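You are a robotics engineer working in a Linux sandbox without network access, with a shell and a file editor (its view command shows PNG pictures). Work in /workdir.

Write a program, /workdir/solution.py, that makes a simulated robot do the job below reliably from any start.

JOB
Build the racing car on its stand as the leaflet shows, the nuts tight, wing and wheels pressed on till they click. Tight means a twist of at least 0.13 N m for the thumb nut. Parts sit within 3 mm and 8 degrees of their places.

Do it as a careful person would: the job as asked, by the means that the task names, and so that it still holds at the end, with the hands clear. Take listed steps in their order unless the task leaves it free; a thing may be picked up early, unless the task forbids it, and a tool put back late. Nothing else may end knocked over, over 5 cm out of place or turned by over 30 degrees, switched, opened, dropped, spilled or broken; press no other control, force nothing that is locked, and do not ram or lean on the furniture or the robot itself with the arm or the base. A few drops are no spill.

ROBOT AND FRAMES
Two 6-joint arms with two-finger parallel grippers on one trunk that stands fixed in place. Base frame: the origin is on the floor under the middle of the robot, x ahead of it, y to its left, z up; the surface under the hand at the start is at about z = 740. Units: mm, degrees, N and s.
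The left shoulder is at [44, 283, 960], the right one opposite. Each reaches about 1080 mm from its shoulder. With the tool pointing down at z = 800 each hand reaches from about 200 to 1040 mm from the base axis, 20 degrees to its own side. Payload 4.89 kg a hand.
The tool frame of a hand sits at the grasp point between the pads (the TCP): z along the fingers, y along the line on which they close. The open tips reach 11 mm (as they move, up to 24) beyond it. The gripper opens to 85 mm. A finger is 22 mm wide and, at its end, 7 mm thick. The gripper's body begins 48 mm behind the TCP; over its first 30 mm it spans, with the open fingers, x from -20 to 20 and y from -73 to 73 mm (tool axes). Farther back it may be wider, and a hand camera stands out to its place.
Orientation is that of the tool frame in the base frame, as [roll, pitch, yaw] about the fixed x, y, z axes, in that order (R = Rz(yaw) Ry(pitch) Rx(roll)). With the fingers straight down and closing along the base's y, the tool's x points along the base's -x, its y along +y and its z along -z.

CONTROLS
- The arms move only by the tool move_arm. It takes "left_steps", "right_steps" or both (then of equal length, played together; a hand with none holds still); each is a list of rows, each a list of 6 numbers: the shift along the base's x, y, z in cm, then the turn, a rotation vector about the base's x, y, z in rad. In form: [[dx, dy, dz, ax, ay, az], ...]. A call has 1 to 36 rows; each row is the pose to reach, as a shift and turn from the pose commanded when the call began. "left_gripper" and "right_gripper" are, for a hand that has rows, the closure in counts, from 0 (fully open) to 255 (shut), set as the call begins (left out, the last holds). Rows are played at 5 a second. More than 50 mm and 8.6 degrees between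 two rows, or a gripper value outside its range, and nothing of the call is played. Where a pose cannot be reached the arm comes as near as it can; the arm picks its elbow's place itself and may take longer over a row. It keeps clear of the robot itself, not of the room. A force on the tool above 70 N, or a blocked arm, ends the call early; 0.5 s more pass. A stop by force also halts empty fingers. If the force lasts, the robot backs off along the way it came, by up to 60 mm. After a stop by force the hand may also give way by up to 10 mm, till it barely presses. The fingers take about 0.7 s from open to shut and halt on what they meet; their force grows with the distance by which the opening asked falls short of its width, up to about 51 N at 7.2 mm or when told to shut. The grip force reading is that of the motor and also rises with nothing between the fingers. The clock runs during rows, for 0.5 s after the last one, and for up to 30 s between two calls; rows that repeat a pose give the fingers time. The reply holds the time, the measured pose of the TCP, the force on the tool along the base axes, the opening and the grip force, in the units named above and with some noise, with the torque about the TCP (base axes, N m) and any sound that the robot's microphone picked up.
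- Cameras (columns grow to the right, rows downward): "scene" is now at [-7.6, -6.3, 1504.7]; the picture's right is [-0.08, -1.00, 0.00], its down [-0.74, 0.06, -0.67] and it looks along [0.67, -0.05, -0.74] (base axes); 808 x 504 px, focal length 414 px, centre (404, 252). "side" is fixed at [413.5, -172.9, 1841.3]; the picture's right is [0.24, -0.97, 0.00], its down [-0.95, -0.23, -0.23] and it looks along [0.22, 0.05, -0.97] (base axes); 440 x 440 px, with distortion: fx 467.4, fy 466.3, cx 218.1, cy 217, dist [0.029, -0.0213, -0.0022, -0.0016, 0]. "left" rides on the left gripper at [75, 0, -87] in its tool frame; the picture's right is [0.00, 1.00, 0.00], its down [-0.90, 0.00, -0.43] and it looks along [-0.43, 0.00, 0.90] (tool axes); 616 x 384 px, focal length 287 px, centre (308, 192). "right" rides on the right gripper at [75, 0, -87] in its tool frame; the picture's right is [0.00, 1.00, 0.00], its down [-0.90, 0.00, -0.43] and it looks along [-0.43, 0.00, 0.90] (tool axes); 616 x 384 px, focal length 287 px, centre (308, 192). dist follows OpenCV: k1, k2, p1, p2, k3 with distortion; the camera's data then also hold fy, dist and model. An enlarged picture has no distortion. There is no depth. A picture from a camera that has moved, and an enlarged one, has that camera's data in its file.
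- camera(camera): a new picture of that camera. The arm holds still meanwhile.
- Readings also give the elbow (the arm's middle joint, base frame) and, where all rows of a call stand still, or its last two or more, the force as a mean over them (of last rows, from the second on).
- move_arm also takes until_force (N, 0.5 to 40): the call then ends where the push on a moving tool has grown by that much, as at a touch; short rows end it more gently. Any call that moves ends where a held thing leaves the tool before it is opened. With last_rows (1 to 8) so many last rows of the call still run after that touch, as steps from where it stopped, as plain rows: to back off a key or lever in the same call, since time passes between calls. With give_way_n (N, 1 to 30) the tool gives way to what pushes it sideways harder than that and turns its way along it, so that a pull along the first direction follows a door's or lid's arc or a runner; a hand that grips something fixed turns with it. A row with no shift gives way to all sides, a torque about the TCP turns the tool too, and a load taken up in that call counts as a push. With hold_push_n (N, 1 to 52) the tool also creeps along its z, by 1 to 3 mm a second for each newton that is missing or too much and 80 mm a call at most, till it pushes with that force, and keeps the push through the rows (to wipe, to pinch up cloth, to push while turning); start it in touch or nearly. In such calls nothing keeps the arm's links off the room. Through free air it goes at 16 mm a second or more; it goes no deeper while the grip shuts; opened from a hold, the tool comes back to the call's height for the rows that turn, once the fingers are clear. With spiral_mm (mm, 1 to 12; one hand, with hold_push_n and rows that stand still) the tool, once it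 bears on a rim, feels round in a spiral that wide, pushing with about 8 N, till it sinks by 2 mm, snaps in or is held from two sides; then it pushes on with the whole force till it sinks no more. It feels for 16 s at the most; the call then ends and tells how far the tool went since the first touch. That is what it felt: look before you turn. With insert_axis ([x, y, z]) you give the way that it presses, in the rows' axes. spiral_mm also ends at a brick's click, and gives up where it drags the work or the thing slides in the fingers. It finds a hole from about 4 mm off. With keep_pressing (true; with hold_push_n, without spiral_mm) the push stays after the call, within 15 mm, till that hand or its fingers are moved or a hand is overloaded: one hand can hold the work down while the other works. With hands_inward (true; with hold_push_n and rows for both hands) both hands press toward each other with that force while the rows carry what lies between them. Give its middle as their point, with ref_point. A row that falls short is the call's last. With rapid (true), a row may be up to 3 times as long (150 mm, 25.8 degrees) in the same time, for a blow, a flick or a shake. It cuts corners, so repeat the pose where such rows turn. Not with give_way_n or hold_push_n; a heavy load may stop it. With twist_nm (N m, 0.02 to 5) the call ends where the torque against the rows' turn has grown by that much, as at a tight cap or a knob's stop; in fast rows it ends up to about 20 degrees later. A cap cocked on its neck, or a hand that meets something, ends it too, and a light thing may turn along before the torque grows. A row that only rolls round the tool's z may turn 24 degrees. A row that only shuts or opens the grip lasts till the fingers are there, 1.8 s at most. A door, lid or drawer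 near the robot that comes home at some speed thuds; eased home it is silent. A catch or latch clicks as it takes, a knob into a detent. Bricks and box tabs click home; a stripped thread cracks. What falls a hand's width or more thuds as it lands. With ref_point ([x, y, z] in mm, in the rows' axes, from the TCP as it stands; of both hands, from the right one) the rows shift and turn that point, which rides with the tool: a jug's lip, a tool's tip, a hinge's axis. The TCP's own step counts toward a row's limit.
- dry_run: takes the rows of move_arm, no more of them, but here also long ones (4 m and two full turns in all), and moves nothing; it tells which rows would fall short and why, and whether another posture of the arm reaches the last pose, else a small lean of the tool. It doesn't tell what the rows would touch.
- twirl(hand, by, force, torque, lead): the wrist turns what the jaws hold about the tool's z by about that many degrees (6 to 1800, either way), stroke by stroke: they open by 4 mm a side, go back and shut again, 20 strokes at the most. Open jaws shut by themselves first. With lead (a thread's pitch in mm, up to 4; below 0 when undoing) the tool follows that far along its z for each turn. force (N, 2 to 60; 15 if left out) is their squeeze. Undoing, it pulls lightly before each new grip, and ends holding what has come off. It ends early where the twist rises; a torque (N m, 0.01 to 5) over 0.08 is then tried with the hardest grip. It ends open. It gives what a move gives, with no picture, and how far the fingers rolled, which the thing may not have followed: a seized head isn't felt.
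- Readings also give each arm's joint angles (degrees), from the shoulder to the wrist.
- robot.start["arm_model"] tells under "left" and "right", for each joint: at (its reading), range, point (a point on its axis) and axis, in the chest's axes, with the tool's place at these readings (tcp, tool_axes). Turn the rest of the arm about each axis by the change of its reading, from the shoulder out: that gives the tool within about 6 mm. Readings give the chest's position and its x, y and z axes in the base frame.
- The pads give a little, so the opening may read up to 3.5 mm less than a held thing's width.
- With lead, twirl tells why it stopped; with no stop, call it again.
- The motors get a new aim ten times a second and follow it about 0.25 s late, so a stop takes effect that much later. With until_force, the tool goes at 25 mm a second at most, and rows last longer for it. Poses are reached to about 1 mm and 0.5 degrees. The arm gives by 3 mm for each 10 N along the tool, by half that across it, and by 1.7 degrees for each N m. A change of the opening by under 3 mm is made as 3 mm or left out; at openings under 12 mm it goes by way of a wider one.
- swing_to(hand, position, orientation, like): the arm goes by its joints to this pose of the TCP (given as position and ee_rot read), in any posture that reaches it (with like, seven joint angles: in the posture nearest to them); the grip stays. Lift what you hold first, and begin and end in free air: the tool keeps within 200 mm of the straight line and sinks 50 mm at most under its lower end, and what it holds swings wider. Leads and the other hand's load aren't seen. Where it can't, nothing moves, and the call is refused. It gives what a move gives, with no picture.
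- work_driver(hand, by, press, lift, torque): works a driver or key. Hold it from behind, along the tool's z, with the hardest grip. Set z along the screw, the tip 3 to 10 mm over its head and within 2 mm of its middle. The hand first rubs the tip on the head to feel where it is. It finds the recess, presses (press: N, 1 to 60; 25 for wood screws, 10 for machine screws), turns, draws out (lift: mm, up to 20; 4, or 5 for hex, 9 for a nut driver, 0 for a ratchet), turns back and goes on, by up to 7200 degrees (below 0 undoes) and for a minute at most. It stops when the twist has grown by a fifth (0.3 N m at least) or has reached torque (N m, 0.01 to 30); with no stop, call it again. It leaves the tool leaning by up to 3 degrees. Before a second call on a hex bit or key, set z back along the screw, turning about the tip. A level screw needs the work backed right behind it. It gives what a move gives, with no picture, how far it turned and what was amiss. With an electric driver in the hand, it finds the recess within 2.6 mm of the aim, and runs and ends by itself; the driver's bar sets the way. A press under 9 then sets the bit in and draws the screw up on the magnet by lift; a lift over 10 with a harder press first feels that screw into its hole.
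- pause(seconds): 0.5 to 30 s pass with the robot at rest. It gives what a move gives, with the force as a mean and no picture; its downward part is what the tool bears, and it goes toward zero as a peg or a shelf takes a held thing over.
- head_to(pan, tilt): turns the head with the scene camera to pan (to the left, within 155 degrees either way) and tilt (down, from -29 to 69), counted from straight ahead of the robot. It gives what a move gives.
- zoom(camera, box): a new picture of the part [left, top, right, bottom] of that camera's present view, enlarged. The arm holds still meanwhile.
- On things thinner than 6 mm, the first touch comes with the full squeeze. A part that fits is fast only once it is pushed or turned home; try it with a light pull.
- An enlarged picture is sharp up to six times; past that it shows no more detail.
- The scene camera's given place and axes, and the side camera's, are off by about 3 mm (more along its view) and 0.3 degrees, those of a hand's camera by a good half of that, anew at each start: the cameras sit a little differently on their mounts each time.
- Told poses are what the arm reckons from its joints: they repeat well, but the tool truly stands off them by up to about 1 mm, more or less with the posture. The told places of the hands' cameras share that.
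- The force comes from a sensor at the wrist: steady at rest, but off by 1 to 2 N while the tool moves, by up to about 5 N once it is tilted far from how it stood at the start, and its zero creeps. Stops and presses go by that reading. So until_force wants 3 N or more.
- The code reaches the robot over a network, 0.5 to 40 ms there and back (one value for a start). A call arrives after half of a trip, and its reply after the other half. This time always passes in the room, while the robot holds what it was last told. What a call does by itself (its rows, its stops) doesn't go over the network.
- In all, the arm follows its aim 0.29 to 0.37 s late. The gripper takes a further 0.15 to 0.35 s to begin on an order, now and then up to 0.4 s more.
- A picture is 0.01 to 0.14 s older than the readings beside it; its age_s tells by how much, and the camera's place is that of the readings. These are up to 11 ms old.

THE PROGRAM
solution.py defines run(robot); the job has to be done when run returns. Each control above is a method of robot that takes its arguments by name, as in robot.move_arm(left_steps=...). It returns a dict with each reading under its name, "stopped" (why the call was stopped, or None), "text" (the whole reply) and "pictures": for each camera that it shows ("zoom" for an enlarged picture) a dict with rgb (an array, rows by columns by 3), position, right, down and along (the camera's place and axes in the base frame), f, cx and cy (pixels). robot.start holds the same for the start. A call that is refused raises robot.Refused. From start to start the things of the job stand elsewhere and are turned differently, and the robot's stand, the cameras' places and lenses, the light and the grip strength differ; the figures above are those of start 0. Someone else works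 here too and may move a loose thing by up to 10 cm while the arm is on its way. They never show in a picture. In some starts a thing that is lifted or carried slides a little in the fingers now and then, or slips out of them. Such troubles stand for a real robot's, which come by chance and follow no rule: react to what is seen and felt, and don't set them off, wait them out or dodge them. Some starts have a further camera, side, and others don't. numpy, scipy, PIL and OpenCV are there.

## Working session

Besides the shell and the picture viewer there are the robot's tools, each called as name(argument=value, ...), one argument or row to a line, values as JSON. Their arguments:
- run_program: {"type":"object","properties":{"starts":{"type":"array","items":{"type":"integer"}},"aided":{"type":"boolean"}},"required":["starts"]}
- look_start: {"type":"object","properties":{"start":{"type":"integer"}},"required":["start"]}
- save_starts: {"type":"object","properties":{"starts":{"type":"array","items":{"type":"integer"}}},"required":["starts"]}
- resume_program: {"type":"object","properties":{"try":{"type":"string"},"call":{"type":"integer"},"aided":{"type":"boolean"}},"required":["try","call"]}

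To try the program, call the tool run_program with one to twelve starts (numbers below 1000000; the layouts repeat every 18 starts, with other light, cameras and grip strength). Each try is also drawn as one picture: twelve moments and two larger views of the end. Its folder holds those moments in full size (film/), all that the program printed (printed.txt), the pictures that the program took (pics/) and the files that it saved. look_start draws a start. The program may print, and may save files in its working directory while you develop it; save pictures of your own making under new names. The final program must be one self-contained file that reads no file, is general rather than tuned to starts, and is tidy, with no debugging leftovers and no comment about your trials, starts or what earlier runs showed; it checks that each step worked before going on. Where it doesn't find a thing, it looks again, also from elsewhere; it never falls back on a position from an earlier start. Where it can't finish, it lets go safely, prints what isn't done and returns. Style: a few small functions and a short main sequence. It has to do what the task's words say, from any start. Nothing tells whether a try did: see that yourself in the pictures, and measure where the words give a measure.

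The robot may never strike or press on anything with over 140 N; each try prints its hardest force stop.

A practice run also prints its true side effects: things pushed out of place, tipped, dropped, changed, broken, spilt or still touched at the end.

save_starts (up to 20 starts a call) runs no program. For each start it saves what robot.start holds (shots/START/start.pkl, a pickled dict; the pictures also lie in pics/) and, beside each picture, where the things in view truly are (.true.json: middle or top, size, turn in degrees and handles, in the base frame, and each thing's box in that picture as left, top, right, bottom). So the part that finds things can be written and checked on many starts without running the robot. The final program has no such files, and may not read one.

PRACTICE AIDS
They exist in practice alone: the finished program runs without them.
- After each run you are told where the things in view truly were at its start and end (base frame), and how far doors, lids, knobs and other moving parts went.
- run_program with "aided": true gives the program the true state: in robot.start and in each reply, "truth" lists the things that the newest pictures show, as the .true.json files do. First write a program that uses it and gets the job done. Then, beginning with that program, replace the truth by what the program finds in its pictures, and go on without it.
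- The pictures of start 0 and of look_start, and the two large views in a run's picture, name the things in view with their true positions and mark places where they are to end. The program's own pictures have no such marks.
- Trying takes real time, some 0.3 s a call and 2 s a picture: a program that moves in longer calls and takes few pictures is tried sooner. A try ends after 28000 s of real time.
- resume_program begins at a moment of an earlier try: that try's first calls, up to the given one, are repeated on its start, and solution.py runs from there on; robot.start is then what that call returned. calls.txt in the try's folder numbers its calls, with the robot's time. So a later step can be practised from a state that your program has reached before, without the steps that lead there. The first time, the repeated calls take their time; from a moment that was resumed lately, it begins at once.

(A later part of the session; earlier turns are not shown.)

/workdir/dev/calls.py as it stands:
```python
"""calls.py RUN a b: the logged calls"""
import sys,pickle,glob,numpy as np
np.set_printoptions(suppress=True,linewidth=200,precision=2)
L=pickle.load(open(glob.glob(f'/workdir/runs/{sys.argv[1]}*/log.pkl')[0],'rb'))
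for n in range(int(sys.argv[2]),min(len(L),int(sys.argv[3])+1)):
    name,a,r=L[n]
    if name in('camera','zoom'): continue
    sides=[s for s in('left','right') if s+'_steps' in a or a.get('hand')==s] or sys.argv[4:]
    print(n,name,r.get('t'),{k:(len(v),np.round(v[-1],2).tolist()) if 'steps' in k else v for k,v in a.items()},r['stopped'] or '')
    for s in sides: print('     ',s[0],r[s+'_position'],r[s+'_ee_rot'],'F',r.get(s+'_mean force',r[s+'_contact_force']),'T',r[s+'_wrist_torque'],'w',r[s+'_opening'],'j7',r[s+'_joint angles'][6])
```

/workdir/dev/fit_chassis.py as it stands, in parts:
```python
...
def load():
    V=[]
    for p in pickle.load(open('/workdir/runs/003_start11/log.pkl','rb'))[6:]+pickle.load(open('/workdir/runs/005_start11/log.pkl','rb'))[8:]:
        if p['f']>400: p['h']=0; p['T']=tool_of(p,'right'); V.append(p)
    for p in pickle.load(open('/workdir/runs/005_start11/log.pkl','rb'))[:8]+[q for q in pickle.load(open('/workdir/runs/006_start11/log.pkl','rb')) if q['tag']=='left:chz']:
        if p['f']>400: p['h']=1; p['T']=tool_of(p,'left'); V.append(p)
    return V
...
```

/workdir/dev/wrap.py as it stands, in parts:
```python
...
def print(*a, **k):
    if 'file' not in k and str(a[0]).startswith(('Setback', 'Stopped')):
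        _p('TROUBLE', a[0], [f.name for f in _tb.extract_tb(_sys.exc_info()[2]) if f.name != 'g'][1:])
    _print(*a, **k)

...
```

```bash
cd /workdir && for r in 016_start9 023_start9 025_start21 025_start25 025_start18 025_start31; do echo $r; python3 - $r <<'EOF'
import sys,re,numpy as np
kind=''
for l in open(f'/workdir/runs/{sys.argv[1]}/log.txt'):
    if 'picked' in l: kind=l.split('picked')[1].strip(); first=True
    if '  hold' in l:
        v=np.array([float(x) for x in re.findall(r'-?\d+\.\d*',l.split('hold')[1])])
        if np.abs(v[1:4]).max()>0.8 or np.abs(v[4:]).max()>1.0: print('  ',l.split(']')[0],kind,'first' if first else 'later',v)
        first=False
EOF
done
```

```text
016_start9
   [97 154s controller 26.1 first [ 0.6  -0.25  0.07  0.32  0.35 -1.48  0.15]
023_start9
   [388 906s wheel 55.5 first [ 0.36 -1.07 -0.14  0.45  0.   -0.87 -0.23]
   [484 1057s wheel 56.4 first [ 0.37 -0.93  0.35  0.14  0.01 -0.9  -0.28]
025_start21
   [322 775s wing 9.9 first [ 0.63 -0.04  0.03 -0.16 -0.13 -1.46  0.08]
   [521 1051s wheel 56.0 first [ 0.35 -0.97  0.15 -0.07 -0.   -0.1   0.09]
025_start25
   [97 152s controller 26.1 first [ 0.59 -0.13  0.16  0.66  0.41 -1.3  -0.09]
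   [320 805s wing 9.9 first [ 0.6   0.01 -0.09  0.66 -0.16 -1.39  0.03]
   [440 983s wheel 55.5 first [ 0.38 -0.98 -0.01  0.46  0.01 -1.07 -0.02]
   [486 1056s wheel 56.1 first [ 0.38  0.28  0.04  0.51 -0.01 -1.19 -0.1 ]
   [640 1247s wheel 55.5 first [ 0.36 -1.07 -0.27  0.37 -0.05 -0.65 -0.48]
   [686 1317s wheel 55.5 first [ 0.36 -0.62  0.42  0.27  0.04 -1.06  0.52]
025_start18
   [151 247s thumb nut 18.4 first [ 0.72 -1.76 -0.05  1.92  0.03 -1.17 -0.  ]
   [195 311s controller 26.0 first [ 0.53 -0.38  0.1  -0.4   0.04 -1.09  0.34]
   [288 447s battery 34.0 first [ 0.74  0.34 -0.1  -1.28 -0.01  0.04 -0.14]
   [372 592s thumb nut 18.0 first [ 0.67 -0.99  0.01 -0.04  0.01 -0.07  0.  ]
   [393 634s thumb nut 18.4 first [ 0.71 -1.04 -0.05 -0.06 -0.   -0.35 -0.  ]
   [452 736s thumb nut 18.4 first [ 0.7  -1.2  -0.04 -0.11  0.01 -0.51 -0.  ]
   [511 838s thumb nut 18.4 first [ 0.71 -1.02 -0.05 -0.06 -0.01 -0.33  0.  ]
   [629 1045s thumb nut 18.0 first [ 0.71 -1.17 -0.1  -0.07 -0.   -0.36  0.  ]
   [688 1147s thumb nut 18.0 first [ 0.74 -1.47 -0.11 -0.12  0.   -0.49 -0.  ]
   [747 1250s thumb nut 18.0 first [ 0.73 -1.17 -0.15 -0.09  0.   -0.37  0.  ]
025_start31
   [96 154s controller 30.5 first [ 0.42 -0.88 -0.11 -0.07  0.01 -0.79 -0.05]
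   [116 192s controller 25.9 first [ 0.54 -0.12  0.08 -0.02  0.44 -1.64  0.14]
   [283 619s thumb nut 18.5 first [ 0.79 -0.96 -0.03 -0.09  0.01 -0.35  0.  ]
   [304 662s thumb nut 18.5 first [ 0.71 -0.87 -0.02 -0.09 -0.   -0.35 -0.  ]
   [345 743s thumb nut 18.5 first [ 0.69 -0.86 -0.01 -0.08  0.   -0.34 -0.  ]
   [386 825s thumb nut 18.0 first [ 0.72 -1.23 -0.12 -0.1   0.   -0.5   0.  ]
   [427 906s thumb nut 18.5 first [ 0.69 -0.98 -0.03 -0.07  0.   -0.4   0.  ]
   [447 944s thumb nut 18.0 first [ 0.7  -1.97  0.01 -0.2   0.01 -0.58  0.  ]
   [482 1015s thumb nut 18.0 first [ 0.77 -0.87  0.01 -0.06 -0.   -0.44 -0.  ]
   [503 1057s thumb nut 18.0 first [ 0.69 -0.92 -0.05 -0.06 -0.   -0.39 -0.  ]
   [523 1093s thumb nut 18.5 first [ 0.79 -0.86 -0.05 -0.05  0.   -0.39 -0.  ]
   [544 1136s thumb nut 18.5 first [ 0.7  -0.85 -0.09 -0.09  0.01 -0.28  0.  ]
   [626 1294s thumb nut 18.5 first [ 0.68 -0.86 -0.01 -0.08  0.   -0.39 -0.  ]
   [667 1373s thumb nut 18.5 first [ 0.7  -0.95 -0.06 -0.08 -0.01 -0.3  -0.  ]
   [687 1410s thumb nut 18.5 first [ 0.8  -0.96  0.01 -0.08 -0.01 -0.42 -0.  ]
   [708 1452s thumb nut 18.5 first [ 0.7  -1.1  -0.1  -0.1  -0.   -0.43 -0.  ]
   [769 1569s thumb nut 18.5 first [ 0.78 -0.81 -0.02 -0.07  0.01 -0.48  0.  ]
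```

```bash
cd /workdir/dev && python3 calls.py 025_start21 544 553 | cut -c1-200; python3 - <<'EOF'
import pickle
L=pickle.load(open('/workdir/runs/025_start21/log.pkl','rb'))
for n in range(546,552): print(n,[(t['name'].split()[-1],[int(x) for x in t['centre']],t.get('yaw'),t.get('tilt')) for t in L[n][2]['truth']])
print(L[549][2]['text'])
EOF
```

```text
544 move_arm 1085.6 {'right_steps': (3, [-0.01, 0.1, 0.02, 0.0, 0.0, 0.0]), 'left_steps': (3, [-0.03, -0.1, 0.02, 0.0, 0.0, 0.0])} 
      l [512.5, 47.2, 813.2] [179.9, 13.3, 90.1] F [0.15, 30.98, 1.49] T [0.59, 0.0, 0.02] w 0.0 j7 -68.4
      r [512.2, -108.2, 806.8] [-179.9, -0.9, -90.4] F [-1.78, -31.52, 1.06] T [-0.33, -0.19, 0.02] w 56.0 j7 -68.7
545 move_arm 1086.8 {'right_steps': (3, [-0.01, 0.1, 0.03, 0.0, 0.0, 0.0]), 'left_steps': (3, [0.0, -0.11, 0.0, 0.0, 0.0, 0.0])} 
      l [512.4, 47.1, 813.2] [179.9, 13.1, 90.1] F [-0.03, 34.08, 1.72] T [0.65, 0.0, 0.01] w 0.0 j7 -68.3
      r [512.0, -107.9, 807.0] [-179.9, -0.8, -90.5] F [-0.54, -32.94, 1.39] T [-0.3, -0.22, 0.0] w 56.0 j7 -68.6
546 move_arm 1088.0 {'right_steps': (3, [0.0, 0.08, 0.04, 0.0, 0.0, 0.0]), 'left_steps': (3, [0.0, -0.06, 0.02, 0.0, 0.0, 0.0])} 
      l [512.7, 47.0, 813.2] [179.9, 12.9, 90.1] F [-2.4, 37.47, 2.19] T [0.72, 0.03, -0.02] w 0.0 j7 -68.3
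      r [511.9, -107.9, 807.0] [-179.9, -0.9, -90.6] F [-0.26, -35.2, 0.85] T [-0.31, -0.19, -0.05] w 56.0 j7 -68.5
547 move_arm 1089.2 {'right_steps': (3, [0.01, -0.25, 0.03, 0.0, 0.0, 0.0]), 'left_steps': (3, [-0.03, 0.3, 0.12, 0.0, 0.0, 0.0])} 
      l [512.6, 47.2, 813.2] [179.9, 13.3, 90.0] F [0.34, 28.59, -0.85] T [0.54, -0.05, 0.03] w 0.0 j7 -68.4
      r [511.9, -107.9, 807.0] [-180.0, -0.8, -90.5] F [-1.62, -28.14, -1.84] T [-0.28, -0.25, -0.03] w 56.0 j7 -68.6
548 move_arm 1090.4 {'right_steps': (3, [-0.02, -0.44, -0.05, 0.0, 0.0, 0.0]), 'left_steps': (3, [0.01, 0.46, 0.07, 0.0, 0.0, 0.0])} 
      l [512.0, 47.4, 813.6] [179.9, 14.0, 89.9] F [0.79, 13.74, -2.72] T [0.34, 0.03, 0.01] w 0.0 j7 -68.8
      r [511.5, -108.2, 807.6] [-179.9, -0.3, -90.3] F [-1.19, -13.0, -0.45] T [-0.35, -0.18, 0.01] w 56.0 j7 -69.1
549 move_arm 1091.7 {'right_steps': (3, [-0.01, -0.21, -0.01, 0.0, 0.0, 0.0]), 'left_steps': (3, [0.02, 0.22, -0.04, 0.0, 0.0, 0.0])} 
      l [511.7, 47.1, 813.6] [179.9, 14.5, 89.8] F [0.69, 6.09, -1.34] T [0.16, 0.02, 0.01] w 0.0 j7 -69.0
      r [511.8, -108.5, 807.9] [-179.9, -0.3, -90.0] F [-1.62, -6.01, -1.5] T [-0.42, -0.17, 0.14] w 56.0 j7 -69.3
550 move_arm 1092.9 {'right_steps': (3, [-0.02, -0.1, -0.04, 0.0, 0.0, 0.0]), 'left_steps': (3, [0.02, 0.1, -0.02, 0.0, 0.0, 0.0])} 
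      l [512.0, 47.6, 813.3] [179.8, 14.6, 89.8] F [0.37, 4.06, 0.73] T [0.15, -0.03, 0.02] w 0.0 j7 -69.1
      r [511.0, -108.3, 807.2] [-179.7, -0.3, -90.0] F [-0.5, -2.88, -0.72] T [-0.37, -0.2, 0.14] w 56.0 j7 -69.3
551 move_arm 1094.1 {'right_steps': (3, [0.0, -0.06, -0.02, 0.0, 0.0, 0.0]), 'left_steps': (3, [0.01, 0.08, 0.03, 0.0, 0.0, 0.0])} 
      l [512.0, 47.7, 813.6] [179.8, 14.6, 89.8] F [0.61, 3.37, 0.75] T [0.16, -0.02, 0.03] w 0.0 j7 -69.1
      r [511.0, -108.3, 807.3] [-179.8, -0.2, -90.0] F [-0.7, -2.73, -0.38] T [-0.34, -0.15, 0.11] w 56.0 j7 -69.3
552 move_arm 1095.6 {'right_steps': (3, [-0.0, -0.06, -0.01, 0.0, 0.0, 0.0]), 'left_steps': (3, [0.02, 0.07, 0.03, 0.0, 0.0, 0.0])} 
      l [512.6, 48.2, 815.2] [179.8, 14.8, 89.8] F [-0.4, 0.6, 0.08] T [0.08, -0.06, 0.02] w 0.0 j7 -69.3
      r [511.0, -108.4, 807.2] [-179.9, 0.1, -90.2] F [-1.08, 0.35, -1.05] T [-0.48, -0.2, 0.23] w 56.0 j7 -69.4
553 move_arm 1096.8 {'left_steps': (3, [0.0, 0.5, 0.0, 0.0, 0.0, 0.0])} 
      l [511.9, 52.5, 815.1] [179.8, 14.8, 89.8] F [0.0, -0.4, 0.9] T [0.08, 0.0, 0.02] w 0.0 j7 -69.7
546 [('battery', [598, -16, 794], -90.0, 0), ('controller', [640, -66, 795], -90.0, 0), ('receiver', [600, -65, 793], -90.0, 0), ('servo', [553, -65, 800], -90.0, 0), ('motor', [682, -41, 797], 91.0, 1), ('strap', [598, -17, 812], 90.0, 0), ('bumper', [484, -40, 791], -91.0, 0), ('tube', [681, -78, 843], -101.0, 0), ('wheel', [518, 214, 776], 2.0, 90), ('wheel', [712, -110, 796], -180.0, 90), ('wheel', [713, 28, 796], 0.0, 90), ('wheel', [512, -109, 796], -155.0, 89), ('nut', [539, -16, 815], -3.0, 0), ('nut', [657, -16, 815], 37.0, 0), ('wing', [742, -41, 840], -90.0, 0), ('chassis', [609, -40, 811], -90.0, 0)]
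547 [('battery', [598, -16, 794], -90.0, 0), ('controller', [640, -66, 795], -90.0, 0), ('receiver', [600, -65, 793], -90.0, 0), ('servo', [553, -65, 800], -90.0, 0), ('motor', [682, -41, 797], 91.0, 1), ('strap', [598, -17, 812], 90.0, 0), ('bumper', [484, -40, 792], -91.0, 0), ('tube', [681, -78, 843], -101.0, 0), ('wheel', [518, 214, 776], 2.0, 90), ('wheel', [712, -110, 796], -180.0, 90), ('wheel', [712, 28, 796], 0.0, 90), ('wheel', [512, -109, 796], -162.0, 90), ('nut', [539, -16, 815], -3.0, 0), ('nut', [657, -16, 815], 37.0, 0), ('wing', [742, -41, 840], -90.0, 0), ('chassis', [609, -40, 811], -90.0, 0)]
548 [('battery', [597, -16, 794], -90.0, 0), ('controller', [640, -66, 795], -90.0, 0), ('receiver', [600, -65, 793], -90.0, 0), ('servo', [552, -65, 801], -90.0, 0), ('motor', [682, -40, 797], 91.0, 1), ('strap', [597, -17, 813], 90.0, 0), ('bumper', [483, -41, 792], -91.0, 0), ('tube', [681, -78, 843], -101.0, 0), ('wheel', [518, 214, 776], 2.0, 90), ('wheel', [711, -109, 796], 178.0, 90), ('wheel', [712, 29, 796], -1.0, 90), ('wheel', [511, -109, 797], 176.0, 90), ('nut', [539, -16, 816], -3.0, 0), ('nut', [657, -16, 816], 37.0, 0), ('wing', [742, -40, 840], -90.0, 0), ('chassis', [608, -40, 811], -90.0, 0)]
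549 [('battery', [597, -16, 794], -90.0, 0), ('controller', [640, -66, 795], -90.0, 0), ('receiver', [600, -65, 793], -90.0, 0), ('servo', [552, -65, 801], -90.0, 0), ('motor', [681, -40, 797], 91.0, 1), ('strap', [597, -17, 813], 90.0, 0), ('bumper', [483, -44, 795], -90.0, 0), ('tube', [681, -77, 843], -100.0, 0), ('wheel', [518, 214, 776], 2.0, 90), ('wheel', [712, -109, 796], 180.0, 90), ('wheel', [711, 29, 796], 0.0, 90), ('wheel', [512, -110, 797], 178.0, 90), ('nut', [538, -17, 816], -3.0, 0), ('nut', [656, -16, 816], 38.0, 0), ('wing', [742, -40, 840], -90.0, 0), ('chassis', [608, -40, 811], -90.0, 0)]
550 [('battery', [597, -16, 794], -89.0, 0), ('controller', [639, -65, 795], -90.0, 0), ('receiver', [599, -65, 793], -90.0, 0), ('servo', [552, -65, 800], -90.0, 0), ('motor', [681, -40, 797], 91.0, 1), ('strap', [596, -17, 813], 90.0, 0), ('bumper', [486, -48, 796], -90.0, 0), ('tube', [680, -77, 843], -100.0, 0), ('wheel', [518, 214, 776], 2.0, 90), ('wheel', [711, -108, 796], 179.0, 90), ('wheel', [711, 29, 796], 0.0, 90), ('wheel', [511, -109, 796], 175.0, 90), ('nut', [538, -16, 816], -3.0, 0), ('nut', [656, -16, 815], 38.0, 0), ('wing', [741, -39, 840], -90.0, 0), ('chassis', [607, -40, 811], -90.0, 0)]
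551 [('battery', [597, -16, 794], -90.0, 0), ('controller', [639, -65, 795], -90.0, 0), ('receiver', [599, -65, 793], -90.0, 0), ('servo', [552, -65, 800], -90.0, 0), ('motor', [681, -40, 797], 91.0, 1), ('strap', [596, -17, 813], 90.0, 0), ('bumper', [486, -48, 796], -90.0, 0), ('tube', [680, -77, 843], -100.0, 0), ('wheel', [518, 214, 776], 2.0, 90), ('wheel', [711, -108, 796], 178.0, 90), ('wheel', [711, 29, 796], 0.0, 90), ('wheel', [511, -109, 796], 173.0, 90), ('nut', [538, -16, 816], -3.0, 0), ('nut', [656, -16, 816], 38.0, 0), ('wing', [741, -39, 840], -90.0, 0), ('chassis', [607, -40, 811], -90.0, 0)]
t: 1091.7
left_position: [511.7, 47.1, 813.6]
left_ee_rot: [179.9, 14.5, 89.8]
left_contact_force: [0.4, 5.1, -1.2]
left_mean force: [0.69, 6.09, -1.34]
left_wrist_torque: [0.16, 0.02, 0.01]
left_opening: 0.0
left_grip_force: 35.6
left_joint angles: [20.6, 25.7, 0.0, 115.1, 146.1, 76.5, -69.0]
left_elbow: [229.9, 349.3, 1343.1]
right_position: [511.8, -108.5, 807.9]
right_ee_rot: [-179.9, -0.3, -90.0]
right_contact_force: [-1.3, -6.5, -1.5]
right_mean force: [-1.62, -6.01, -1.5]
right_wrist_torque: [-0.42, -0.17, 0.14]
right_opening: 56.0
right_grip_force: 44.9
right_joint angles: [20.6, 24.5, 0.0, 114.7, 139.1, 90.3, -69.3]
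right_elbow: [223.1, -351.1, 1346.9]
left joints allow a turn about the tool's z of: [100.0, -240.0]
right joints allow a turn about the tool's z of: [240.0, -100.0]
chest position: [0.3, -0.2, 960.1]
chest axes: [[1.0, 0.0, -0.0001], [0.0, 1.0, 0.0001], [0.0001, -0.0001, 1.0]]
head pan, tilt: [-6.2, 52.9]
```

```bash
cd /workdir/dev && python3 calls.py 016_start9 583 590 | cut -c1-220; grep -n 'plan\|picked' ../runs/016_start9/log.txt | tail -22 | cut -c1-150; python3 - <<'EOF'
import pickle
L=pickle.load(open('/workdir/runs/016_start9/log.pkl','rb'))
last=None
for n in range(355,600):
    t=[([int(x) for x in t['centre']],t.get('yaw'),t.get('tilt')) for t in L[n][2].get('truth') or [] if 'bumper' in t['name']]
    if t and t!=last: print(n,L[n][2].get('t'),t); last=t
EOF
```

```text
583 move_arm 1319.6 {'right_steps': (16, [15.78, 42.98, -27.77, 0.0, 0.0, -0.0]), 'right_gripper': 171} 
      r [556.7, -89.6, 822.2] [-179.8, 0.0, -179.6] F [1.03, 0.05, 0.34] T [-0.02, 0.11, 0.01] w 27.6 j7 20.3
584 pause 1320.6 {'seconds': 0.5} 
586 move_arm 1321.8 {'right_steps': (2, [0.06, -0.09, 0.0, 0.0, -0.0, -0.01])} 
      r [557.8, -91.2, 822.6] [-179.8, 0.0, 179.6] F [0.5, 0.2, 0.4] T [-0.03, 0.08, 0.01] w 27.6 j7 20.9
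587 move_arm 1325.3 {'until_force': 6, 'right_steps': (14, [0.0, -0.0, -5.5, 0.0, 0.0, 0.0])} 
      r [557.7, -91.0, 767.1] [-179.8, 0.0, 179.6] F [0.7, -0.1, 0.4] T [0.01, 0.08, 0.01] w 27.6 j7 21.0
588 move_arm 1327.4 {'right_steps': (5, [0.0, 0.0, 0.0, 0.0, 0.0, 0.0]), 'right_gripper': 255} 
      r [557.6, -91.0, 767.1] [-179.8, 0.0, 179.6] F [0.47, -0.14, 0.48] T [0.01, 0.05, 0.01] w 0.0 j7 21.0
589 move_arm 1329.7 {'right_steps': (5, [0.0, 0.0, 0.0, 0.0, 0.0, 0.0]), 'right_gripper': 171} 
      r [557.6, -91.1, 767.1] [-179.8, 0.0, 179.6] F [0.47, -0.15, 0.48] T [0.0, 0.05, 0.0] w 27.9 j7 21.0
590 move_arm 1331.2 {'right_steps': (4, [-0.0, 0.0, 5.5, 0.0, 0.0, 0.0])} 
      r [557.8, -91.1, 821.8] [-179.8, 0.0, 179.6] F [-0.2, -0.2, -0.5] T [0.04, -0.04, -0.02] w 27.9 j7 21.0
217:[534 1218s] plan bumper aside ('left', 0, 0, array([0., 0., 3.]), array([558., -90., 740., -90.])) 0.2s
219:[541 1232s] picked bumper 20.1
223:[548 1245s] plan bumper seat None 1.4s
224:[550 1251s] plan bumper aside ('right', 0, 0, array([0., 0., 3.]), array([518.,  10., 740.,   0.])) 0.2s
226:[557 1264s] picked bumper 20.1
229:[564 1277s] plan bumper seat None 1.4s
230:[566 1283s] plan bumper aside ('left', 0, 0, array([0., 0., 3.]), array([558., -90., 740., -90.])) 0.2s
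232:[573 1297s] picked bumper 20.1
235:[580 1309s] plan bumper seat None 1.4s
236:[582 1315s] plan bumper aside ('right', 0, 0, array([0., 0., 3.]), array([518.,  10., 740.,   0.])) 0.2s
242:[601 1348s] plan bumper seat None 1.4s
243:[603 1353s] plan bumper aside ('right', 0, 0, array([0., 0., 3.]), array([518.,  10., 740.,   0.])) 0.2s
245:[610 1367s] picked bumper 20.1
248:[617 1379s] plan bumper seat None 1.5s
249:[619 1385s] plan bumper aside ('left', 0, 0, array([0., 0., 3.]), array([558., -90., 740., -90.])) 0.2s
251:[626 1399s] picked bumper 20.1
254:[633 1412s] plan bumper seat None 1.3s
255:[635 1418s] plan bumper aside ('right', 0, 0, array([0., 0., 3.]), array([518.,  10., 740.,   0.])) 0.2s
257:[642 1431s] picked bumper 20.1
260:[649 1444s] plan bumper seat None 1.4s
261:[651 1449s] plan bumper aside ('left', 0, 0, array([0., 0., 3.]), array([558., -90., 740., -90.])) 0.2s
263:[658 1463s] picked bumper 20.1
355 None [([577, -286, 748], -22.0, 0)]
364 873.5 [([577, -285, 749], -22.0, 0)]
365 875.0 [([578, -285, 804], -22.0, 0)]
366 879.7 [([517, 10, 779], 90.0, 0)]
369 882.2 [([517, 10, 754], 90.0, 0)]
370 884.6 [([517, 10, 749], 90.0, 0)]
371 886.8 [([517, 10, 748], 90.0, 0)]
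380 906.6 [([517, 10, 749], 91.0, 0)]
381 908.1 [([517, 10, 803], 91.0, 0)]
382 912.4 [([557, -90, 779], -180.0, 0)]
385 914.8 [([557, -90, 754], -179.0, 0)]
386 917.0 [([557, -90, 749], -179.0, 0)]
387 919.1 [([557, -90, 748], -179.0, 0)]
396 938.7 [([557, -89, 749], -179.0, 0)]
397 940.2 [([557, -89, 803], -179.0, 0)]
398 945.0 [([516, 11, 778], -90.0, 0)]
401 947.4 [([518, 10, 754], -90.0, 0)]
402 949.6 [([517, 10, 749], -90.0, 0)]
403 951.8 [([517, 10, 748], -90.0, 0)]
412 971.5 [([517, 10, 749], -89.0, 0)]
413 973.0 [([517, 9, 803], -89.0, 0)]
414 977.4 [([557, -90, 779], 0.0, 0)]
417 979.8 [([557, -90, 753], 0.0, 1)]
418 982.0 [([557, -91, 749], 0.0, 1)]
419 984.2 [([557, -91, 748], 0.0, 0)]
428 1004.0 [([557, -91, 749], 0.0, 0)]
429 1005.5 [([557, -91, 803], 0.0, 0)]
430 1009.8 [([518, 10, 778], 90.0, 0)]
433 1012.2 [([518, 10, 753], 90.0, 0)]
434 1014.5 [([518, 10, 749], 90.0, 0)]
435 1016.6 [([518, 10, 748], 91.0, 0)]
444 1036.3 [([516, 10, 749], 91.0, 0)]
445 1037.8 [([516, 10, 803], 91.0, 0)]
446 1042.2 [([557, -90, 778], -180.0, 0)]
449 1044.6 [([557, -90, 753], -180.0, 1)]
450 1046.7 [([557, -91, 749], -180.0, 1)]
451 1049.0 [([556, -91, 748], -180.0, 0)]
460 1068.7 [([556, -91, 749], -180.0, 0)]
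461 1070.2 [([556, -91, 804], -180.0, 0)]
462 1074.5 [([517, 10, 778], -90.0, 0)]
465 1076.9 [([517, 10, 753], -90.0, 0)]
466 1079.0 [([517, 10, 749], -90.0, 0)]
467 1081.2 [([517, 10, 748], -89.0, 0)]
476 1100.9 [([516, 10, 749], -89.0, 0)]
477 1102.5 [([516, 10, 803], -89.0, 0)]
478 1106.8 [([556, -91, 779], 0.0, 0)]
481 1109.2 [([557, -90, 754], 0.0, 0)]
482 1111.4 [([557, -90, 749], 0.0, 0)]
483 1113.5 [([557, -90, 748], 0.0, 0)]
492 1133.2 [([557, -90, 749], 0.0, 0)]
493 1134.8 [([557, -90, 803], 0.0, 0)]
494 1139.1 [([517, 10, 778], 90.0, 0)]
495 1140.1 [([517, 10, 779], 90.0, 0)]
497 1141.5 [([517, 10, 754], 90.0, 0)]
498 1143.9 [([517, 10, 749], 90.0, 0)]
499 1145.8 [([517, 10, 748], 90.0, 0)]
508 1165.6 [([517, 10, 749], 90.0, 0)]
509 1167.1 [([517, 10, 803], 90.0, 0)]
510 1171.5 [([558, -90, 779], 180.0, 0)]
513 1173.9 [([558, -90, 754], 180.0, 0)]
514 1176.0 [([558, -90, 749], 180.0, 0)]
515 1178.1 [([558, -90, 748], 180.0, 0)]
524 1197.8 [([558, -90, 749], -180.0, 0)]
525 1199.3 [([557, -90, 804], -180.0, 0)]
526 1203.7 [([517, 10, 778], -90.0, 0)]
527 1204.7 [([517, 10, 779], -90.0, 0)]
529 1206.1 [([517, 10, 753], -90.0, 0)]
530 1208.7 [([517, 10, 749], -90.0, 0)]
531 1210.8 [([517, 10, 748], -90.0, 0)]
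540 1230.7 [([517, 10, 749], -90.0, 0)]
541 1232.2 [([517, 10, 804], -90.0, 0)]
542 1236.6 [([557, -90, 779], 0.0, 0)]
545 1239.0 [([557, -90, 754], 0.0, 0)]
546 1241.2 [([557, -90, 749], 0.0, 0)]
547 1243.3 [([557, -90, 748], 0.0, 0)]
556 1262.9 [([557, -89, 749], 0.0, 0)]
557 1264.4 [([557, -89, 804], 0.0, 0)]
558 1268.7 [([517, 10, 779], 90.0, 0)]
559 1269.7 [([517, 11, 779], 90.0, 0)]
561 1271.1 [([518, 10, 754], 91.0, 0)]
562 1273.4 [([517, 10, 749], 91.0, 0)]
563 1275.5 [([517, 10, 748], 91.0, 0)]
572 1295.2 [([517, 11, 749], 90.0, 0)]
573 1296.7 [([517, 10, 804], 90.0, 0)]
574 1301.1 [([557, -90, 778], 180.0, 0)]
577 1303.5 [([557, -90, 754], 180.0, 0)]
578 1305.7 [([557, -90, 749], 180.0, 0)]
579 1307.8 [([557, -90, 748], 180.0, 0)]
587 1325.3 [([537, -147, 748], -179.0, 0)]
```

```bash
cd /workdir && cat > solution.py <<'EOF'
import pickle, numpy as np
def run(robot):
    rng=np.random.default_rng(1); last=[None]; n=[0]
    def show(tag,r):
        n[0]+=1
        t=[(t['centre'],t.get('yaw'),t.get('tilt')) for t in r.get('truth') or [] if 'bumper' in t['name']]
        bad=t and (abs(t[0][0][1]-8)>3.5 or t[0][0][2]>793.5)
        if bad or n[0]%12==0: print(n[0],tag,r.get('t'),t,r.get('left_contact_force'),r.get('right_contact_force'),r['right_ee_rot'],r['right_position'])
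        if bad: raise StopIteration
    off=np.zeros((2,6))
    def go(tag,l,r,rows=3):
        nonlocal off
        new=np.array([l,r],float); step=new-off; off=new
        k=np.array([.1,.1,.1,np.pi/180,np.pi/180,np.pi/180])
        show(tag,robot.move_arm(left_steps=[(step[0]*k).tolist()]*rows,right_steps=[(step[1]*k).tolist()]*rows))
    try:
        for cycle in range(14):
            for u in (4.4,6.6,7.7,8.2,4,0):
                j=rng.normal(0,1,6)*[.3,0,.4,.25,.15,.15]
                go(('A',cycle,u),[0,u,.1*u+j[2],0,0,0],j+[0,-u,0,0,0,0])
        go('free',[0,4.4,0,0,0,0],[0,-4.4,0,0,0,0]); go('free',[0,8,0,0,0,0],[0,-8,0,0,0,0]); go('free',[0,14,0,0,0,0],[0,-8,0,0,0,0])
        robot.move_arm(right_steps=[[0]*6]*5,right_gripper=66)
        for cycle in range(70):
            j=rng.normal(0,1,6)*[.4,1,1,.5,.4,.6]
            go(('B',cycle),[0,14,0,0,0,0],j+[0,-8,0,0,0,0],4)
    except StopIteration: pass
EOF
```

```text
(no output)
```

resume_program(
  try="023_start9",
  call=509,
  aided=true,
)

```text
start 9: the program ran to its end; ended at 1107 s after 8 calls; force stops 0; side effects: rc chassis is still touched; rc wheel1 is still touched; picture: runs/027_start9/film.png
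truly, at the start (base frame, mm): car battery middle [634.0, 350.0, 751.0], turned -84.0 degrees; finned controller middle [666.0, -203.0, 751.0], turned 9.0 degrees; small receiver middle [722.0, -176.0, 749.0], turned -61.0 degrees; steering servo middle [559.0, -96.0, 757.0], turned 177.0 degrees; car motor middle [570.0, -3.0, 753.0], turned -84.0 degrees; battery strap middle [775.0, 267.0, 747.0], turned -154.0 degrees; front bumper middle [577.0, -286.0, 748.0], turned -22.0 degrees; aerial tube middle [699.0, -279.0, 808.0], turned -77.0 degrees; racing wheel middle [586.0, 262.0, 776.0], turned -1.0 degrees; racing wheel middle [586.0, 194.0, 776.0], turned 180.0 degrees; racing wheel middle [670.0, 261.0, 776.0], turned -1.0 degrees; racing wheel middle [670.0, 193.0, 776.0], turned 180.0 degrees; thumb nut middle [649.0, -76.0, 746.0], turned -154.0 degrees; thumb nut middle [845.0, -260.0, 746.0], turned -74.0 degrees; rear wing middle [767.0, -83.0, 750.0], turned -24.0 degrees; wheel board middle [627.0, 228.0, 746.0], turned -91.0 degrees
truly, at the end (base frame, mm): car battery middle [704.0, 34.0, 794.0], turned -89.0 degrees; finned controller middle [747.0, -15.0, 795.0], turned 91.0 degrees; small receiver middle [707.0, -15.0, 793.0], turned -89.0 degrees; steering servo middle [660.0, -16.0, 800.0], turned -89.0 degrees; car motor middle [788.0, 11.0, 798.0], turned -90.0 degrees; battery strap middle [704.0, 34.0, 813.0], turned -89.0 degrees; front bumper middle [594.0, 15.0, 795.0], turned 91.0 degrees; aerial tube middle [788.0, -26.0, 843.0], turned -59.0 degrees; racing wheel middle [817.0, 80.0, 796.0], turned 0.0 degrees; racing wheel middle [619.0, -60.0, 796.0], turned 179.0 degrees; racing wheel middle [671.0, 261.0, 776.0], turned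 0.0 degrees; racing wheel middle [819.0, -57.0, 796.0], turned -180.0 degrees; thumb nut middle [645.0, 33.0, 816.0], turned -82.0 degrees; thumb nut middle [763.0, 35.0, 815.0], turned -58.0 degrees; rear wing middle [849.0, 12.0, 840.0], turned -89.0 degrees; car chassis middle [715.0, 10.0, 811.0], turned -89.0 degrees
8 ('A', 1, 6.6) 1107.3 [([594.0, 15.0, 795.0], 91.0, 0)] [1.4, 8.3, -3.0] [2.2, -5.1, -1.3] [179.9, -1.1, -89.7] [619.9, -61.0, 808.1]
```

```bash
cd /workdir && cat > solution.py <<'EOF'
import pickle, numpy as np
def run(robot):
    rng=np.random.default_rng(1); n=[0]; hist=[]
    def show(tag,r):
        n[0]+=1
        t=[(t['centre'],t.get('yaw'),t.get('tilt')) for t in r.get('truth') or [] if 'bumper' in t['name']]
        bad=t and (abs(t[0][0][1]-8)>3.5 or t[0][0][2]>793.5)
        hist.append(f"{n[0]} {tag} {t} {r.get('left_mean force')} {r.get('right_mean force')} {r['right_wrist_torque']} {r['right_position']}")
        if bad: print(*hist[-3:],sep='\n'); raise StopIteration
        if n[0]%17==0: print(hist[-1])
    off=np.zeros((2,6))
    def go(tag,l,r,rows=3):
        nonlocal off
        new=np.array([l,r],float); step=new-off; off=new
        k=np.array([.1,.1,.1,np.pi/180,np.pi/180,np.pi/180])
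        show(tag,robot.move_arm(left_steps=[(step[0]*k).tolist()]*rows,right_steps=[(step[1]*k).tolist()]*rows))
    try:
        for cycle in range(14):
            for u in (4.4,6.6,7.7,8.2,4,0):
                j=rng.normal(0,1,6)*[.3,0,.2,.25,.15,.15]
                go(('A',cycle,u),[0,u,-.5+j[2],0,0,0],j+[0,-u,-1.0,0,0,0])
        print('no event')
    except StopIteration: pass
EOF
```

```text
(no output)
```

resume_program(
  try="023_start9",
  call=509,
  aided=true,
)

```text
start 9: the program ran to its end; ended at 1099 s after 2 calls; force stops 0; side effects: rc chassis is still touched; rc wheel1 is still touched; picture: runs/028_start9/film.png
truly, at the start (base frame, mm): car battery middle [634.0, 350.0, 751.0], turned -84.0 degrees; finned controller middle [666.0, -203.0, 751.0], turned 9.0 degrees; small receiver middle [722.0, -176.0, 749.0], turned -61.0 degrees; steering servo middle [559.0, -96.0, 757.0], turned 177.0 degrees; car motor middle [570.0, -3.0, 753.0], turned -84.0 degrees; battery strap middle [775.0, 267.0, 747.0], turned -154.0 degrees; front bumper middle [577.0, -286.0, 748.0], turned -22.0 degrees; aerial tube middle [699.0, -279.0, 808.0], turned -77.0 degrees; racing wheel middle [586.0, 262.0, 776.0], turned -1.0 degrees; racing wheel middle [586.0, 194.0, 776.0], turned 180.0 degrees; racing wheel middle [670.0, 261.0, 776.0], turned -1.0 degrees; racing wheel middle [670.0, 193.0, 776.0], turned 180.0 degrees; thumb nut middle [649.0, -76.0, 746.0], turned -154.0 degrees; thumb nut middle [845.0, -260.0, 746.0], turned -74.0 degrees; rear wing middle [767.0, -83.0, 750.0], turned -24.0 degrees; wheel board middle [627.0, 228.0, 746.0], turned -91.0 degrees
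truly, at the end (base frame, mm): car battery middle [705.0, 34.0, 794.0], turned -89.0 degrees; finned controller middle [747.0, -15.0, 794.0], turned 91.0 degrees; small receiver middle [707.0, -15.0, 793.0], turned -89.0 degrees; steering servo middle [660.0, -16.0, 800.0], turned -89.0 degrees; car motor middle [789.0, 11.0, 798.0], turned -90.0 degrees; battery strap middle [704.0, 34.0, 812.0], turned -89.0 degrees; front bumper middle [594.0, 2.0, 794.0], turned 91.0 degrees; aerial tube middle [788.0, -26.0, 843.0], turned -59.0 degrees; racing wheel middle [818.0, 80.0, 796.0], turned 1.0 degrees; racing wheel middle [619.0, -60.0, 796.0], turned -180.0 degrees; racing wheel middle [671.0, 261.0, 776.0], turned 0.0 degrees; racing wheel middle [819.0, -57.0, 796.0], turned -179.0 degrees; thumb nut middle [645.0, 33.0, 815.0], turned -82.0 degrees; thumb nut middle [763.0, 35.0, 815.0], turned -58.0 degrees; rear wing middle [848.0, 12.0, 840.0], turned -89.0 degrees; car chassis middle [715.0, 10.0, 811.0], turned -89.0 degrees
1 ('A', 0, 4.4) [([591.0, 8.0, 791.0], 90.0, 0)] [0.74, 14.92, -3.22] [0.34, -15.91, 0.45] [0.27, 0.09, -0.22] [620.3, -61.0, 807.8]
2 ('A', 0, 6.6) [([594.0, 2.0, 794.0], 91.0, 0)] [-0.29, 8.63, -2.89] [3.2, -7.85, -0.44] [0.02, 0.12, -0.27] [620.2, -60.9, 807.8]
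```

```bash
cd /workdir && cat > solution.py <<'EOF'
import pickle, numpy as np
def run(robot):
    L=pickle.load(open('/workdir/runs/023_start9/log.pkl','rb'))
    rng=np.random.default_rng(2); n=[0]; hist=[]
    def show(tag,r):
        n[0]+=1
        t=[(t['centre'],t.get('yaw'),t.get('tilt')) for t in r.get('truth') or [] if 'bumper' in t['name']]
        bad=t and (abs(t[0][0][1]-8)>4.5 or t[0][0][2]>793.5)
        hist.append(f"{n[0]} {tag} {t} {r.get('left_mean force')} {r.get('right_mean force')} {r['right_position']}")
        if bad: print(*hist[-3:],sep='\n'); raise StopIteration
        if n[0]%23==0: print(hist[-1])
    off=np.zeros((2,6))
    def go(tag,l,r,rows=3):
        nonlocal off
        new=np.array([l,r],float); step=new-off; off=new
        k=np.array([.1,.1,.1,np.pi/180,np.pi/180,np.pi/180])
        show(tag,robot.move_arm(left_steps=[(step[0]*k).tolist()]*rows,right_steps=[(step[1]*k).tolist()]*rows))
    try:
        robot.camera(camera='right')
        for k in range(510,517): show(k,robot.move_arm(**L[k][1]))
        for cycle in range(50):
            j=rng.normal(0,1,6)*[.3,1,.6,.3,.3,.3]
            go(('near',cycle),[0]*6,j+[0,-1,0,0,0,0],3)
        go('up',[0]*6,[0,0,45,0,0,0]); go('up',[0]*6,[0,0,90,0,0,0])
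        for cycle in range(16):
            for u in (6,9,6,4):
                j=rng.normal(0,1,6)*[.8,0,.8,.25,.15,.15]
                go(('far',cycle,u),j+[0,-u,-.5,0,0,0],[0,0,90,0,0,0])
        print('no event')
    except StopIteration: pass
EOF
```

```text
(no output)
```

resume_program(
  try="023_start9",
  call=509,
  aided=true,
)

```text
start 9: the program ran to its end; ended at 1100 s after 3 calls; force stops 0; side effects: rc chassis is still touched; rc wheel1 is still touched; picture: runs/029_start9/film.png
truly, at the start (base frame, mm): car battery middle [634.0, 350.0, 751.0], turned -84.0 degrees; finned controller middle [666.0, -203.0, 751.0], turned 9.0 degrees; small receiver middle [722.0, -176.0, 749.0], turned -61.0 degrees; steering servo middle [559.0, -96.0, 757.0], turned 177.0 degrees; car motor middle [570.0, -3.0, 753.0], turned -84.0 degrees; battery strap middle [775.0, 267.0, 747.0], turned -154.0 degrees; front bumper middle [577.0, -286.0, 748.0], turned -22.0 degrees; aerial tube middle [699.0, -279.0, 808.0], turned -77.0 degrees; racing wheel middle [586.0, 262.0, 776.0], turned -1.0 degrees; racing wheel middle [586.0, 194.0, 776.0], turned 180.0 degrees; racing wheel middle [670.0, 261.0, 776.0], turned -1.0 degrees; racing wheel middle [670.0, 193.0, 776.0], turned 180.0 degrees; thumb nut middle [649.0, -76.0, 746.0], turned -154.0 degrees; thumb nut middle [845.0, -260.0, 746.0], turned -74.0 degrees; rear wing middle [767.0, -83.0, 750.0], turned -24.0 degrees; wheel board middle [627.0, 228.0, 746.0], turned -91.0 degrees
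truly, at the end (base frame, mm): car battery middle [705.0, 34.0, 794.0], turned -89.0 degrees; finned controller middle [747.0, -15.0, 795.0], turned 91.0 degrees; small receiver middle [707.0, -15.0, 793.0], turned -89.0 degrees; steering servo middle [660.0, -16.0, 800.0], turned -89.0 degrees; car motor middle [789.0, 11.0, 798.0], turned -90.0 degrees; battery strap middle [704.0, 34.0, 813.0], turned -89.0 degrees; front bumper middle [594.0, 15.0, 796.0], turned 91.0 degrees; aerial tube middle [788.0, -26.0, 843.0], turned -59.0 degrees; racing wheel middle [817.0, 80.0, 796.0], turned 1.0 degrees; racing wheel middle [619.0, -60.0, 797.0], turned -180.0 degrees; racing wheel middle [671.0, 261.0, 776.0], turned 0.0 degrees; racing wheel middle [819.0, -57.0, 796.0], turned -180.0 degrees; thumb nut middle [645.0, 33.0, 816.0], turned -82.0 degrees; thumb nut middle [763.0, 35.0, 815.0], turned -58.0 degrees; rear wing middle [849.0, 12.0, 840.0], turned -89.0 degrees; car chassis middle [715.0, 10.0, 811.0], turned -89.0 degrees
1 510 [([591.0, 8.0, 792.0], 90.0, 0)] [0.23, 15.05, -3.94] [1.86, -14.95, -0.46] [620.2, -61.1, 808.5]
2 511 [([594.0, 15.0, 796.0], 91.0, 0)] [-0.01, 10.4, -3.52] [0.34, -8.03, 0.13] [620.2, -61.2, 808.3]
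```

```bash
cd /workdir && cat > solution.py <<'EOF'
import pickle, numpy as np, time
def run(robot):
    rng=np.random.default_rng(int(time.time())); n=[0]; hist=[]
    def show(tag,r):
        n[0]+=1
        t=[(t['centre'],t.get('yaw'),t.get('tilt')) for t in r.get('truth') or [] if 'bumper' in t['name']]
        bad=t and (abs(t[0][0][1]-8)>4.5 or t[0][0][2]>793.5)
        hist.append(f"{n[0]} {tag} {t} {r.get('left_contact_force')} {r.get('right_contact_force')} {r['right_position']}")
        if bad: print(*hist[-3:],sep='\n'); raise StopIteration
        if n[0]<5: print(hist[-1])
    off=np.zeros((2,6))
    def go(tag,l,r,rows=12):
        nonlocal off
        new=np.array([l,r],float); step=new-off; off=new
        k=np.array([.1,.1,.1,np.pi/180,np.pi/180,np.pi/180]); f=np.arange(1,rows+1)/rows
        show(tag,robot.move_arm(left_steps=[(step[0]*k*x).tolist() for x in f],right_steps=[(step[1]*k*x).tolist() for x in f]))
    try:
        for cycle in range(5):
            for u in (2.5,4.5,6.5,8.2,4,0):
                j=rng.normal(0,1,6)*[.1,0,.1,.05,.05,.05]
                go(('A',cycle,u),[0,u,.05*u+j[2],0,0,0],j+[0,-u,-.03*u,0,0,0])
        print('no event')
    except StopIteration: pass
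EOF
```

```text
(no output)
```

resume_program(
  try="023_start9",
  call=509,
  aided=true,
)

```text
start 9: the program ran to its end; ended at 1106 s after 3 calls; force stops 0; side effects: rc chassis is still touched; rc wheel1 is still touched; picture: runs/030_start9/film.png
truly, at the start (base frame, mm): car battery middle [634.0, 350.0, 751.0], turned -84.0 degrees; finned controller middle [666.0, -203.0, 751.0], turned 9.0 degrees; small receiver middle [722.0, -176.0, 749.0], turned -61.0 degrees; steering servo middle [559.0, -96.0, 757.0], turned 177.0 degrees; car motor middle [570.0, -3.0, 753.0], turned -84.0 degrees; battery strap middle [775.0, 267.0, 747.0], turned -154.0 degrees; front bumper middle [577.0, -286.0, 748.0], turned -22.0 degrees; aerial tube middle [699.0, -279.0, 808.0], turned -77.0 degrees; racing wheel middle [586.0, 262.0, 776.0], turned -1.0 degrees; racing wheel middle [586.0, 194.0, 776.0], turned 180.0 degrees; racing wheel middle [670.0, 261.0, 776.0], turned -1.0 degrees; racing wheel middle [670.0, 193.0, 776.0], turned 180.0 degrees; thumb nut middle [649.0, -76.0, 746.0], turned -154.0 degrees; thumb nut middle [845.0, -260.0, 746.0], turned -74.0 degrees; rear wing middle [767.0, -83.0, 750.0], turned -24.0 degrees; wheel board middle [627.0, 228.0, 746.0], turned -91.0 degrees
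truly, at the end (base frame, mm): car battery middle [705.0, 34.0, 794.0], turned -89.0 degrees; finned controller middle [747.0, -15.0, 795.0], turned 91.0 degrees; small receiver middle [707.0, -15.0, 793.0], turned -89.0 degrees; steering servo middle [660.0, -16.0, 800.0], turned -89.0 degrees; car motor middle [789.0, 11.0, 798.0], turned -90.0 degrees; battery strap middle [704.0, 34.0, 813.0], turned -89.0 degrees; front bumper middle [594.0, 1.0, 794.0], turned 91.0 degrees; aerial tube middle [788.0, -26.0, 843.0], turned -59.0 degrees; racing wheel middle [818.0, 80.0, 796.0], turned 0.0 degrees; racing wheel middle [620.0, -60.0, 797.0], turned 179.0 degrees; racing wheel middle [671.0, 261.0, 776.0], turned 0.0 degrees; racing wheel middle [820.0, -57.0, 796.0], turned -180.0 degrees; thumb nut middle [645.0, 33.0, 816.0], turned -82.0 degrees; thumb nut middle [763.0, 35.0, 815.0], turned -58.0 degrees; rear wing middle [849.0, 12.0, 840.0], turned -89.0 degrees; car chassis middle [715.0, 10.0, 811.0], turned -89.0 degrees
1 ('A', 0, 2.5) [([591.0, 8.0, 791.0], 90.0, 0)] [0.2, 19.9, -2.7] [0.2, -20.0, -0.8] [620.2, -60.8, 807.8]
2 ('A', 0, 4.5) [([591.0, 8.0, 792.0], 90.0, 0)] [2.9, 13.4, -4.5] [0.3, -14.1, -0.4] [620.4, -61.1, 808.1]
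1 ('A', 0, 2.5) [([591.0, 8.0, 791.0], 90.0, 0)] [0.2, 19.9, -2.7] [0.2, -20.0, -0.8] [620.2, -60.8, 807.8]
2 ('A', 0, 4.5) [([591.0, 8.0, 792.0], 90.0, 0)] [2.9, 13.4, -4.5] [0.3, -14.1, -0.4] [620.4, -61.1, 808.1]
3 ('A', 0, 6.5) [([594.0, 1.0, 794.0], 91.0, 0)] [0.4, 7.5, -3.1] [0.2, -7.7, -0.1] [620.2, -61.1, 808.2]
```

```bash
cd /workdir && cat > solution.py <<'EOF'
import pickle, numpy as np, time
def run(robot):
    rng=np.random.default_rng(int(time.time())); n=[0]; hist=[]
    def show(tag,r):
        n[0]+=1
        t=[(t['centre'],t.get('yaw'),t.get('tilt')) for t in r.get('truth') or [] if 'bumper' in t['name']]
        bad=t and (abs(t[0][0][1]-8)>4.5 or t[0][0][2]>793.5)
        hist.append(f"{n[0]} {tag} {t} {r.get('left_contact_force')} {r.get('right_contact_force')} {r['right_position']} {r['right_ee_rot']}")
        if bad: print(*hist[-3:],sep='\n'); raise StopIteration
        if n[0]<4 or n[0]%20==0: print(hist[-1])
    off=np.zeros((2,6))
    def go(tag,l,r,rows=6,**o):
        nonlocal off
        new=np.array([l,r],float); step=new-off; off=new
        k=np.array([.1,.1,.1,np.pi/180,np.pi/180,np.pi/180]); f=np.arange(1,rows+1)/rows
        show(tag,robot.move_arm(left_steps=[(step[0]*k*x).tolist() for x in f],right_steps=[(step[1]*k*x).tolist() for x in f],**o))
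    try:
        go('free',[0,14,0,0,0,0],[0,-9,0,0,0,0],2,right_gripper=60)
        go('free',[0,14,0,0,0,0],[0,-9,0,0,0,0],4)
        for cycle in range(60):
            j=rng.normal(0,1,6)*[.4,.5,.5,.7,.4,.6]
            go(('near',cycle),[0,14,0,0,0,0],j+[0,-9,0,0,0,0])
        go('up',[0,14,0,0,0,0],[0,0,90,0,0,0])
        for cycle in range(12):
            for u in (-1,-5,-1,4):
                j=rng.normal(0,1,6)*[.8,0,.8,.25,.15,.15]
                go(('far',cycle,u),j+[0,8+u,-.5,0,0,0],[0,0,90,0,0,0])
        print('no event')
    except StopIteration: pass
EOF
```

```text
(no output)
```

resume_program(
  try="023_start9",
  call=509,
  aided=true,
)

```text
start 9: the program ran to its end; ended at 1220 s after 65 calls; force stops 0; side effects: rc chassis is still touched; picture: runs/031_start9/film.png
truly, at the start (base frame, mm): car battery middle [634.0, 350.0, 751.0], turned -84.0 degrees; finned controller middle [666.0, -203.0, 751.0], turned 9.0 degrees; small receiver middle [722.0, -176.0, 749.0], turned -61.0 degrees; steering servo middle [559.0, -96.0, 757.0], turned 177.0 degrees; car motor middle [570.0, -3.0, 753.0], turned -84.0 degrees; battery strap middle [775.0, 267.0, 747.0], turned -154.0 degrees; front bumper middle [577.0, -286.0, 748.0], turned -22.0 degrees; aerial tube middle [699.0, -279.0, 808.0], turned -77.0 degrees; racing wheel middle [586.0, 262.0, 776.0], turned -1.0 degrees; racing wheel middle [586.0, 194.0, 776.0], turned 180.0 degrees; racing wheel middle [670.0, 261.0, 776.0], turned -1.0 degrees; racing wheel middle [670.0, 193.0, 776.0], turned 180.0 degrees; thumb nut middle [649.0, -76.0, 746.0], turned -154.0 degrees; thumb nut middle [845.0, -260.0, 746.0], turned -74.0 degrees; rear wing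 middle [767.0, -83.0, 750.0], turned -24.0 degrees; wheel board middle [627.0, 228.0, 746.0], turned -91.0 degrees
truly, at the end (base frame, mm): car battery middle [705.0, 34.0, 794.0], turned -89.0 degrees; finned controller middle [747.0, -15.0, 794.0], turned 91.0 degrees; small receiver middle [707.0, -15.0, 792.0], turned -89.0 degrees; steering servo middle [660.0, -16.0, 800.0], turned -89.0 degrees; car motor middle [789.0, 11.0, 798.0], turned -90.0 degrees; battery strap middle [704.0, 34.0, 812.0], turned -89.0 degrees; front bumper middle [594.0, 1.0, 794.0], turned 91.0 degrees; aerial tube middle [788.0, -26.0, 843.0], turned -59.0 degrees; racing wheel middle [818.0, 80.0, 796.0], turned 1.0 degrees; racing wheel middle [620.0, -60.0, 796.0], turned -179.0 degrees; racing wheel middle [671.0, 261.0, 776.0], turned 0.0 degrees; racing wheel middle [820.0, -57.0, 796.0], turned -179.0 degrees; thumb nut middle [645.0, 33.0, 815.0], turned -82.0 degrees; thumb nut middle [763.0, 35.0, 815.0], turned -58.0 degrees; rear wing middle [849.0, 12.0, 840.0], turned -89.0 degrees; car chassis middle [715.0, 10.0, 810.0], turned -89.0 degrees
1 free [([591.0, 8.0, 791.0], 90.0, 0)] [0.2, 0.5, -0.9] [0.7, -0.3, -0.1] [619.7, -61.2, 809.1] [179.8, -0.7, -89.8]
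2 free [([591.0, 8.0, 791.0], 90.0, 0)] [0.6, 0.4, -1.1] [0.6, -0.4, 0.1] [619.7, -61.2, 809.1] [179.8, -0.7, -89.8]
3 ('near', 0) [([591.0, 8.0, 791.0], 90.0, 0)] [0.4, 0.7, -1.1] [0.6, 0.2, 0.0] [619.7, -62.3, 809.0] [179.8, -0.7, -89.8]
20 ('near', 17) [([591.0, 8.0, 791.0], 90.0, 0)] [0.0, 0.5, -1.1] [0.6, -0.5, -0.2] [619.8, -60.9, 809.0] [-179.9, -1.2, -89.5]
40 ('near', 37) [([591.0, 8.0, 791.0], 90.0, 0)] [0.1, 0.3, -0.9] [1.0, -0.3, 0.0] [619.4, -61.7, 808.8] [179.5, -0.7, -90.3]
60 ('near', 57) [([591.0, 8.0, 791.0], 90.0, 0)] [0.2, 0.3, -1.1] [0.4, -0.1, 0.1] [620.0, -62.5, 808.9] [179.9, -0.6, -89.9]
63 up [([591.0, 8.0, 791.0], 90.0, 0)] [-0.5, 0.5, -1.5] [0.5, -0.5, -0.3] [619.7, -52.2, 898.6] [-179.8, -1.0, -89.8]
64 ('far', 0, -1) [([591.0, 8.0, 791.0], 90.0, 0)] [-1.1, 7.1, -0.9] [0.9, -0.4, -0.2] [619.7, -52.1, 898.4] [-179.8, -1.0, -89.8]
65 ('far', 0, -5) [([594.0, 1.0, 794.0], 91.0, 0)] [2.0, 18.3, 1.1] [0.6, -0.3, 0.0] [619.7, -51.9, 898.4] [-179.8, -1.0, -89.8]
```

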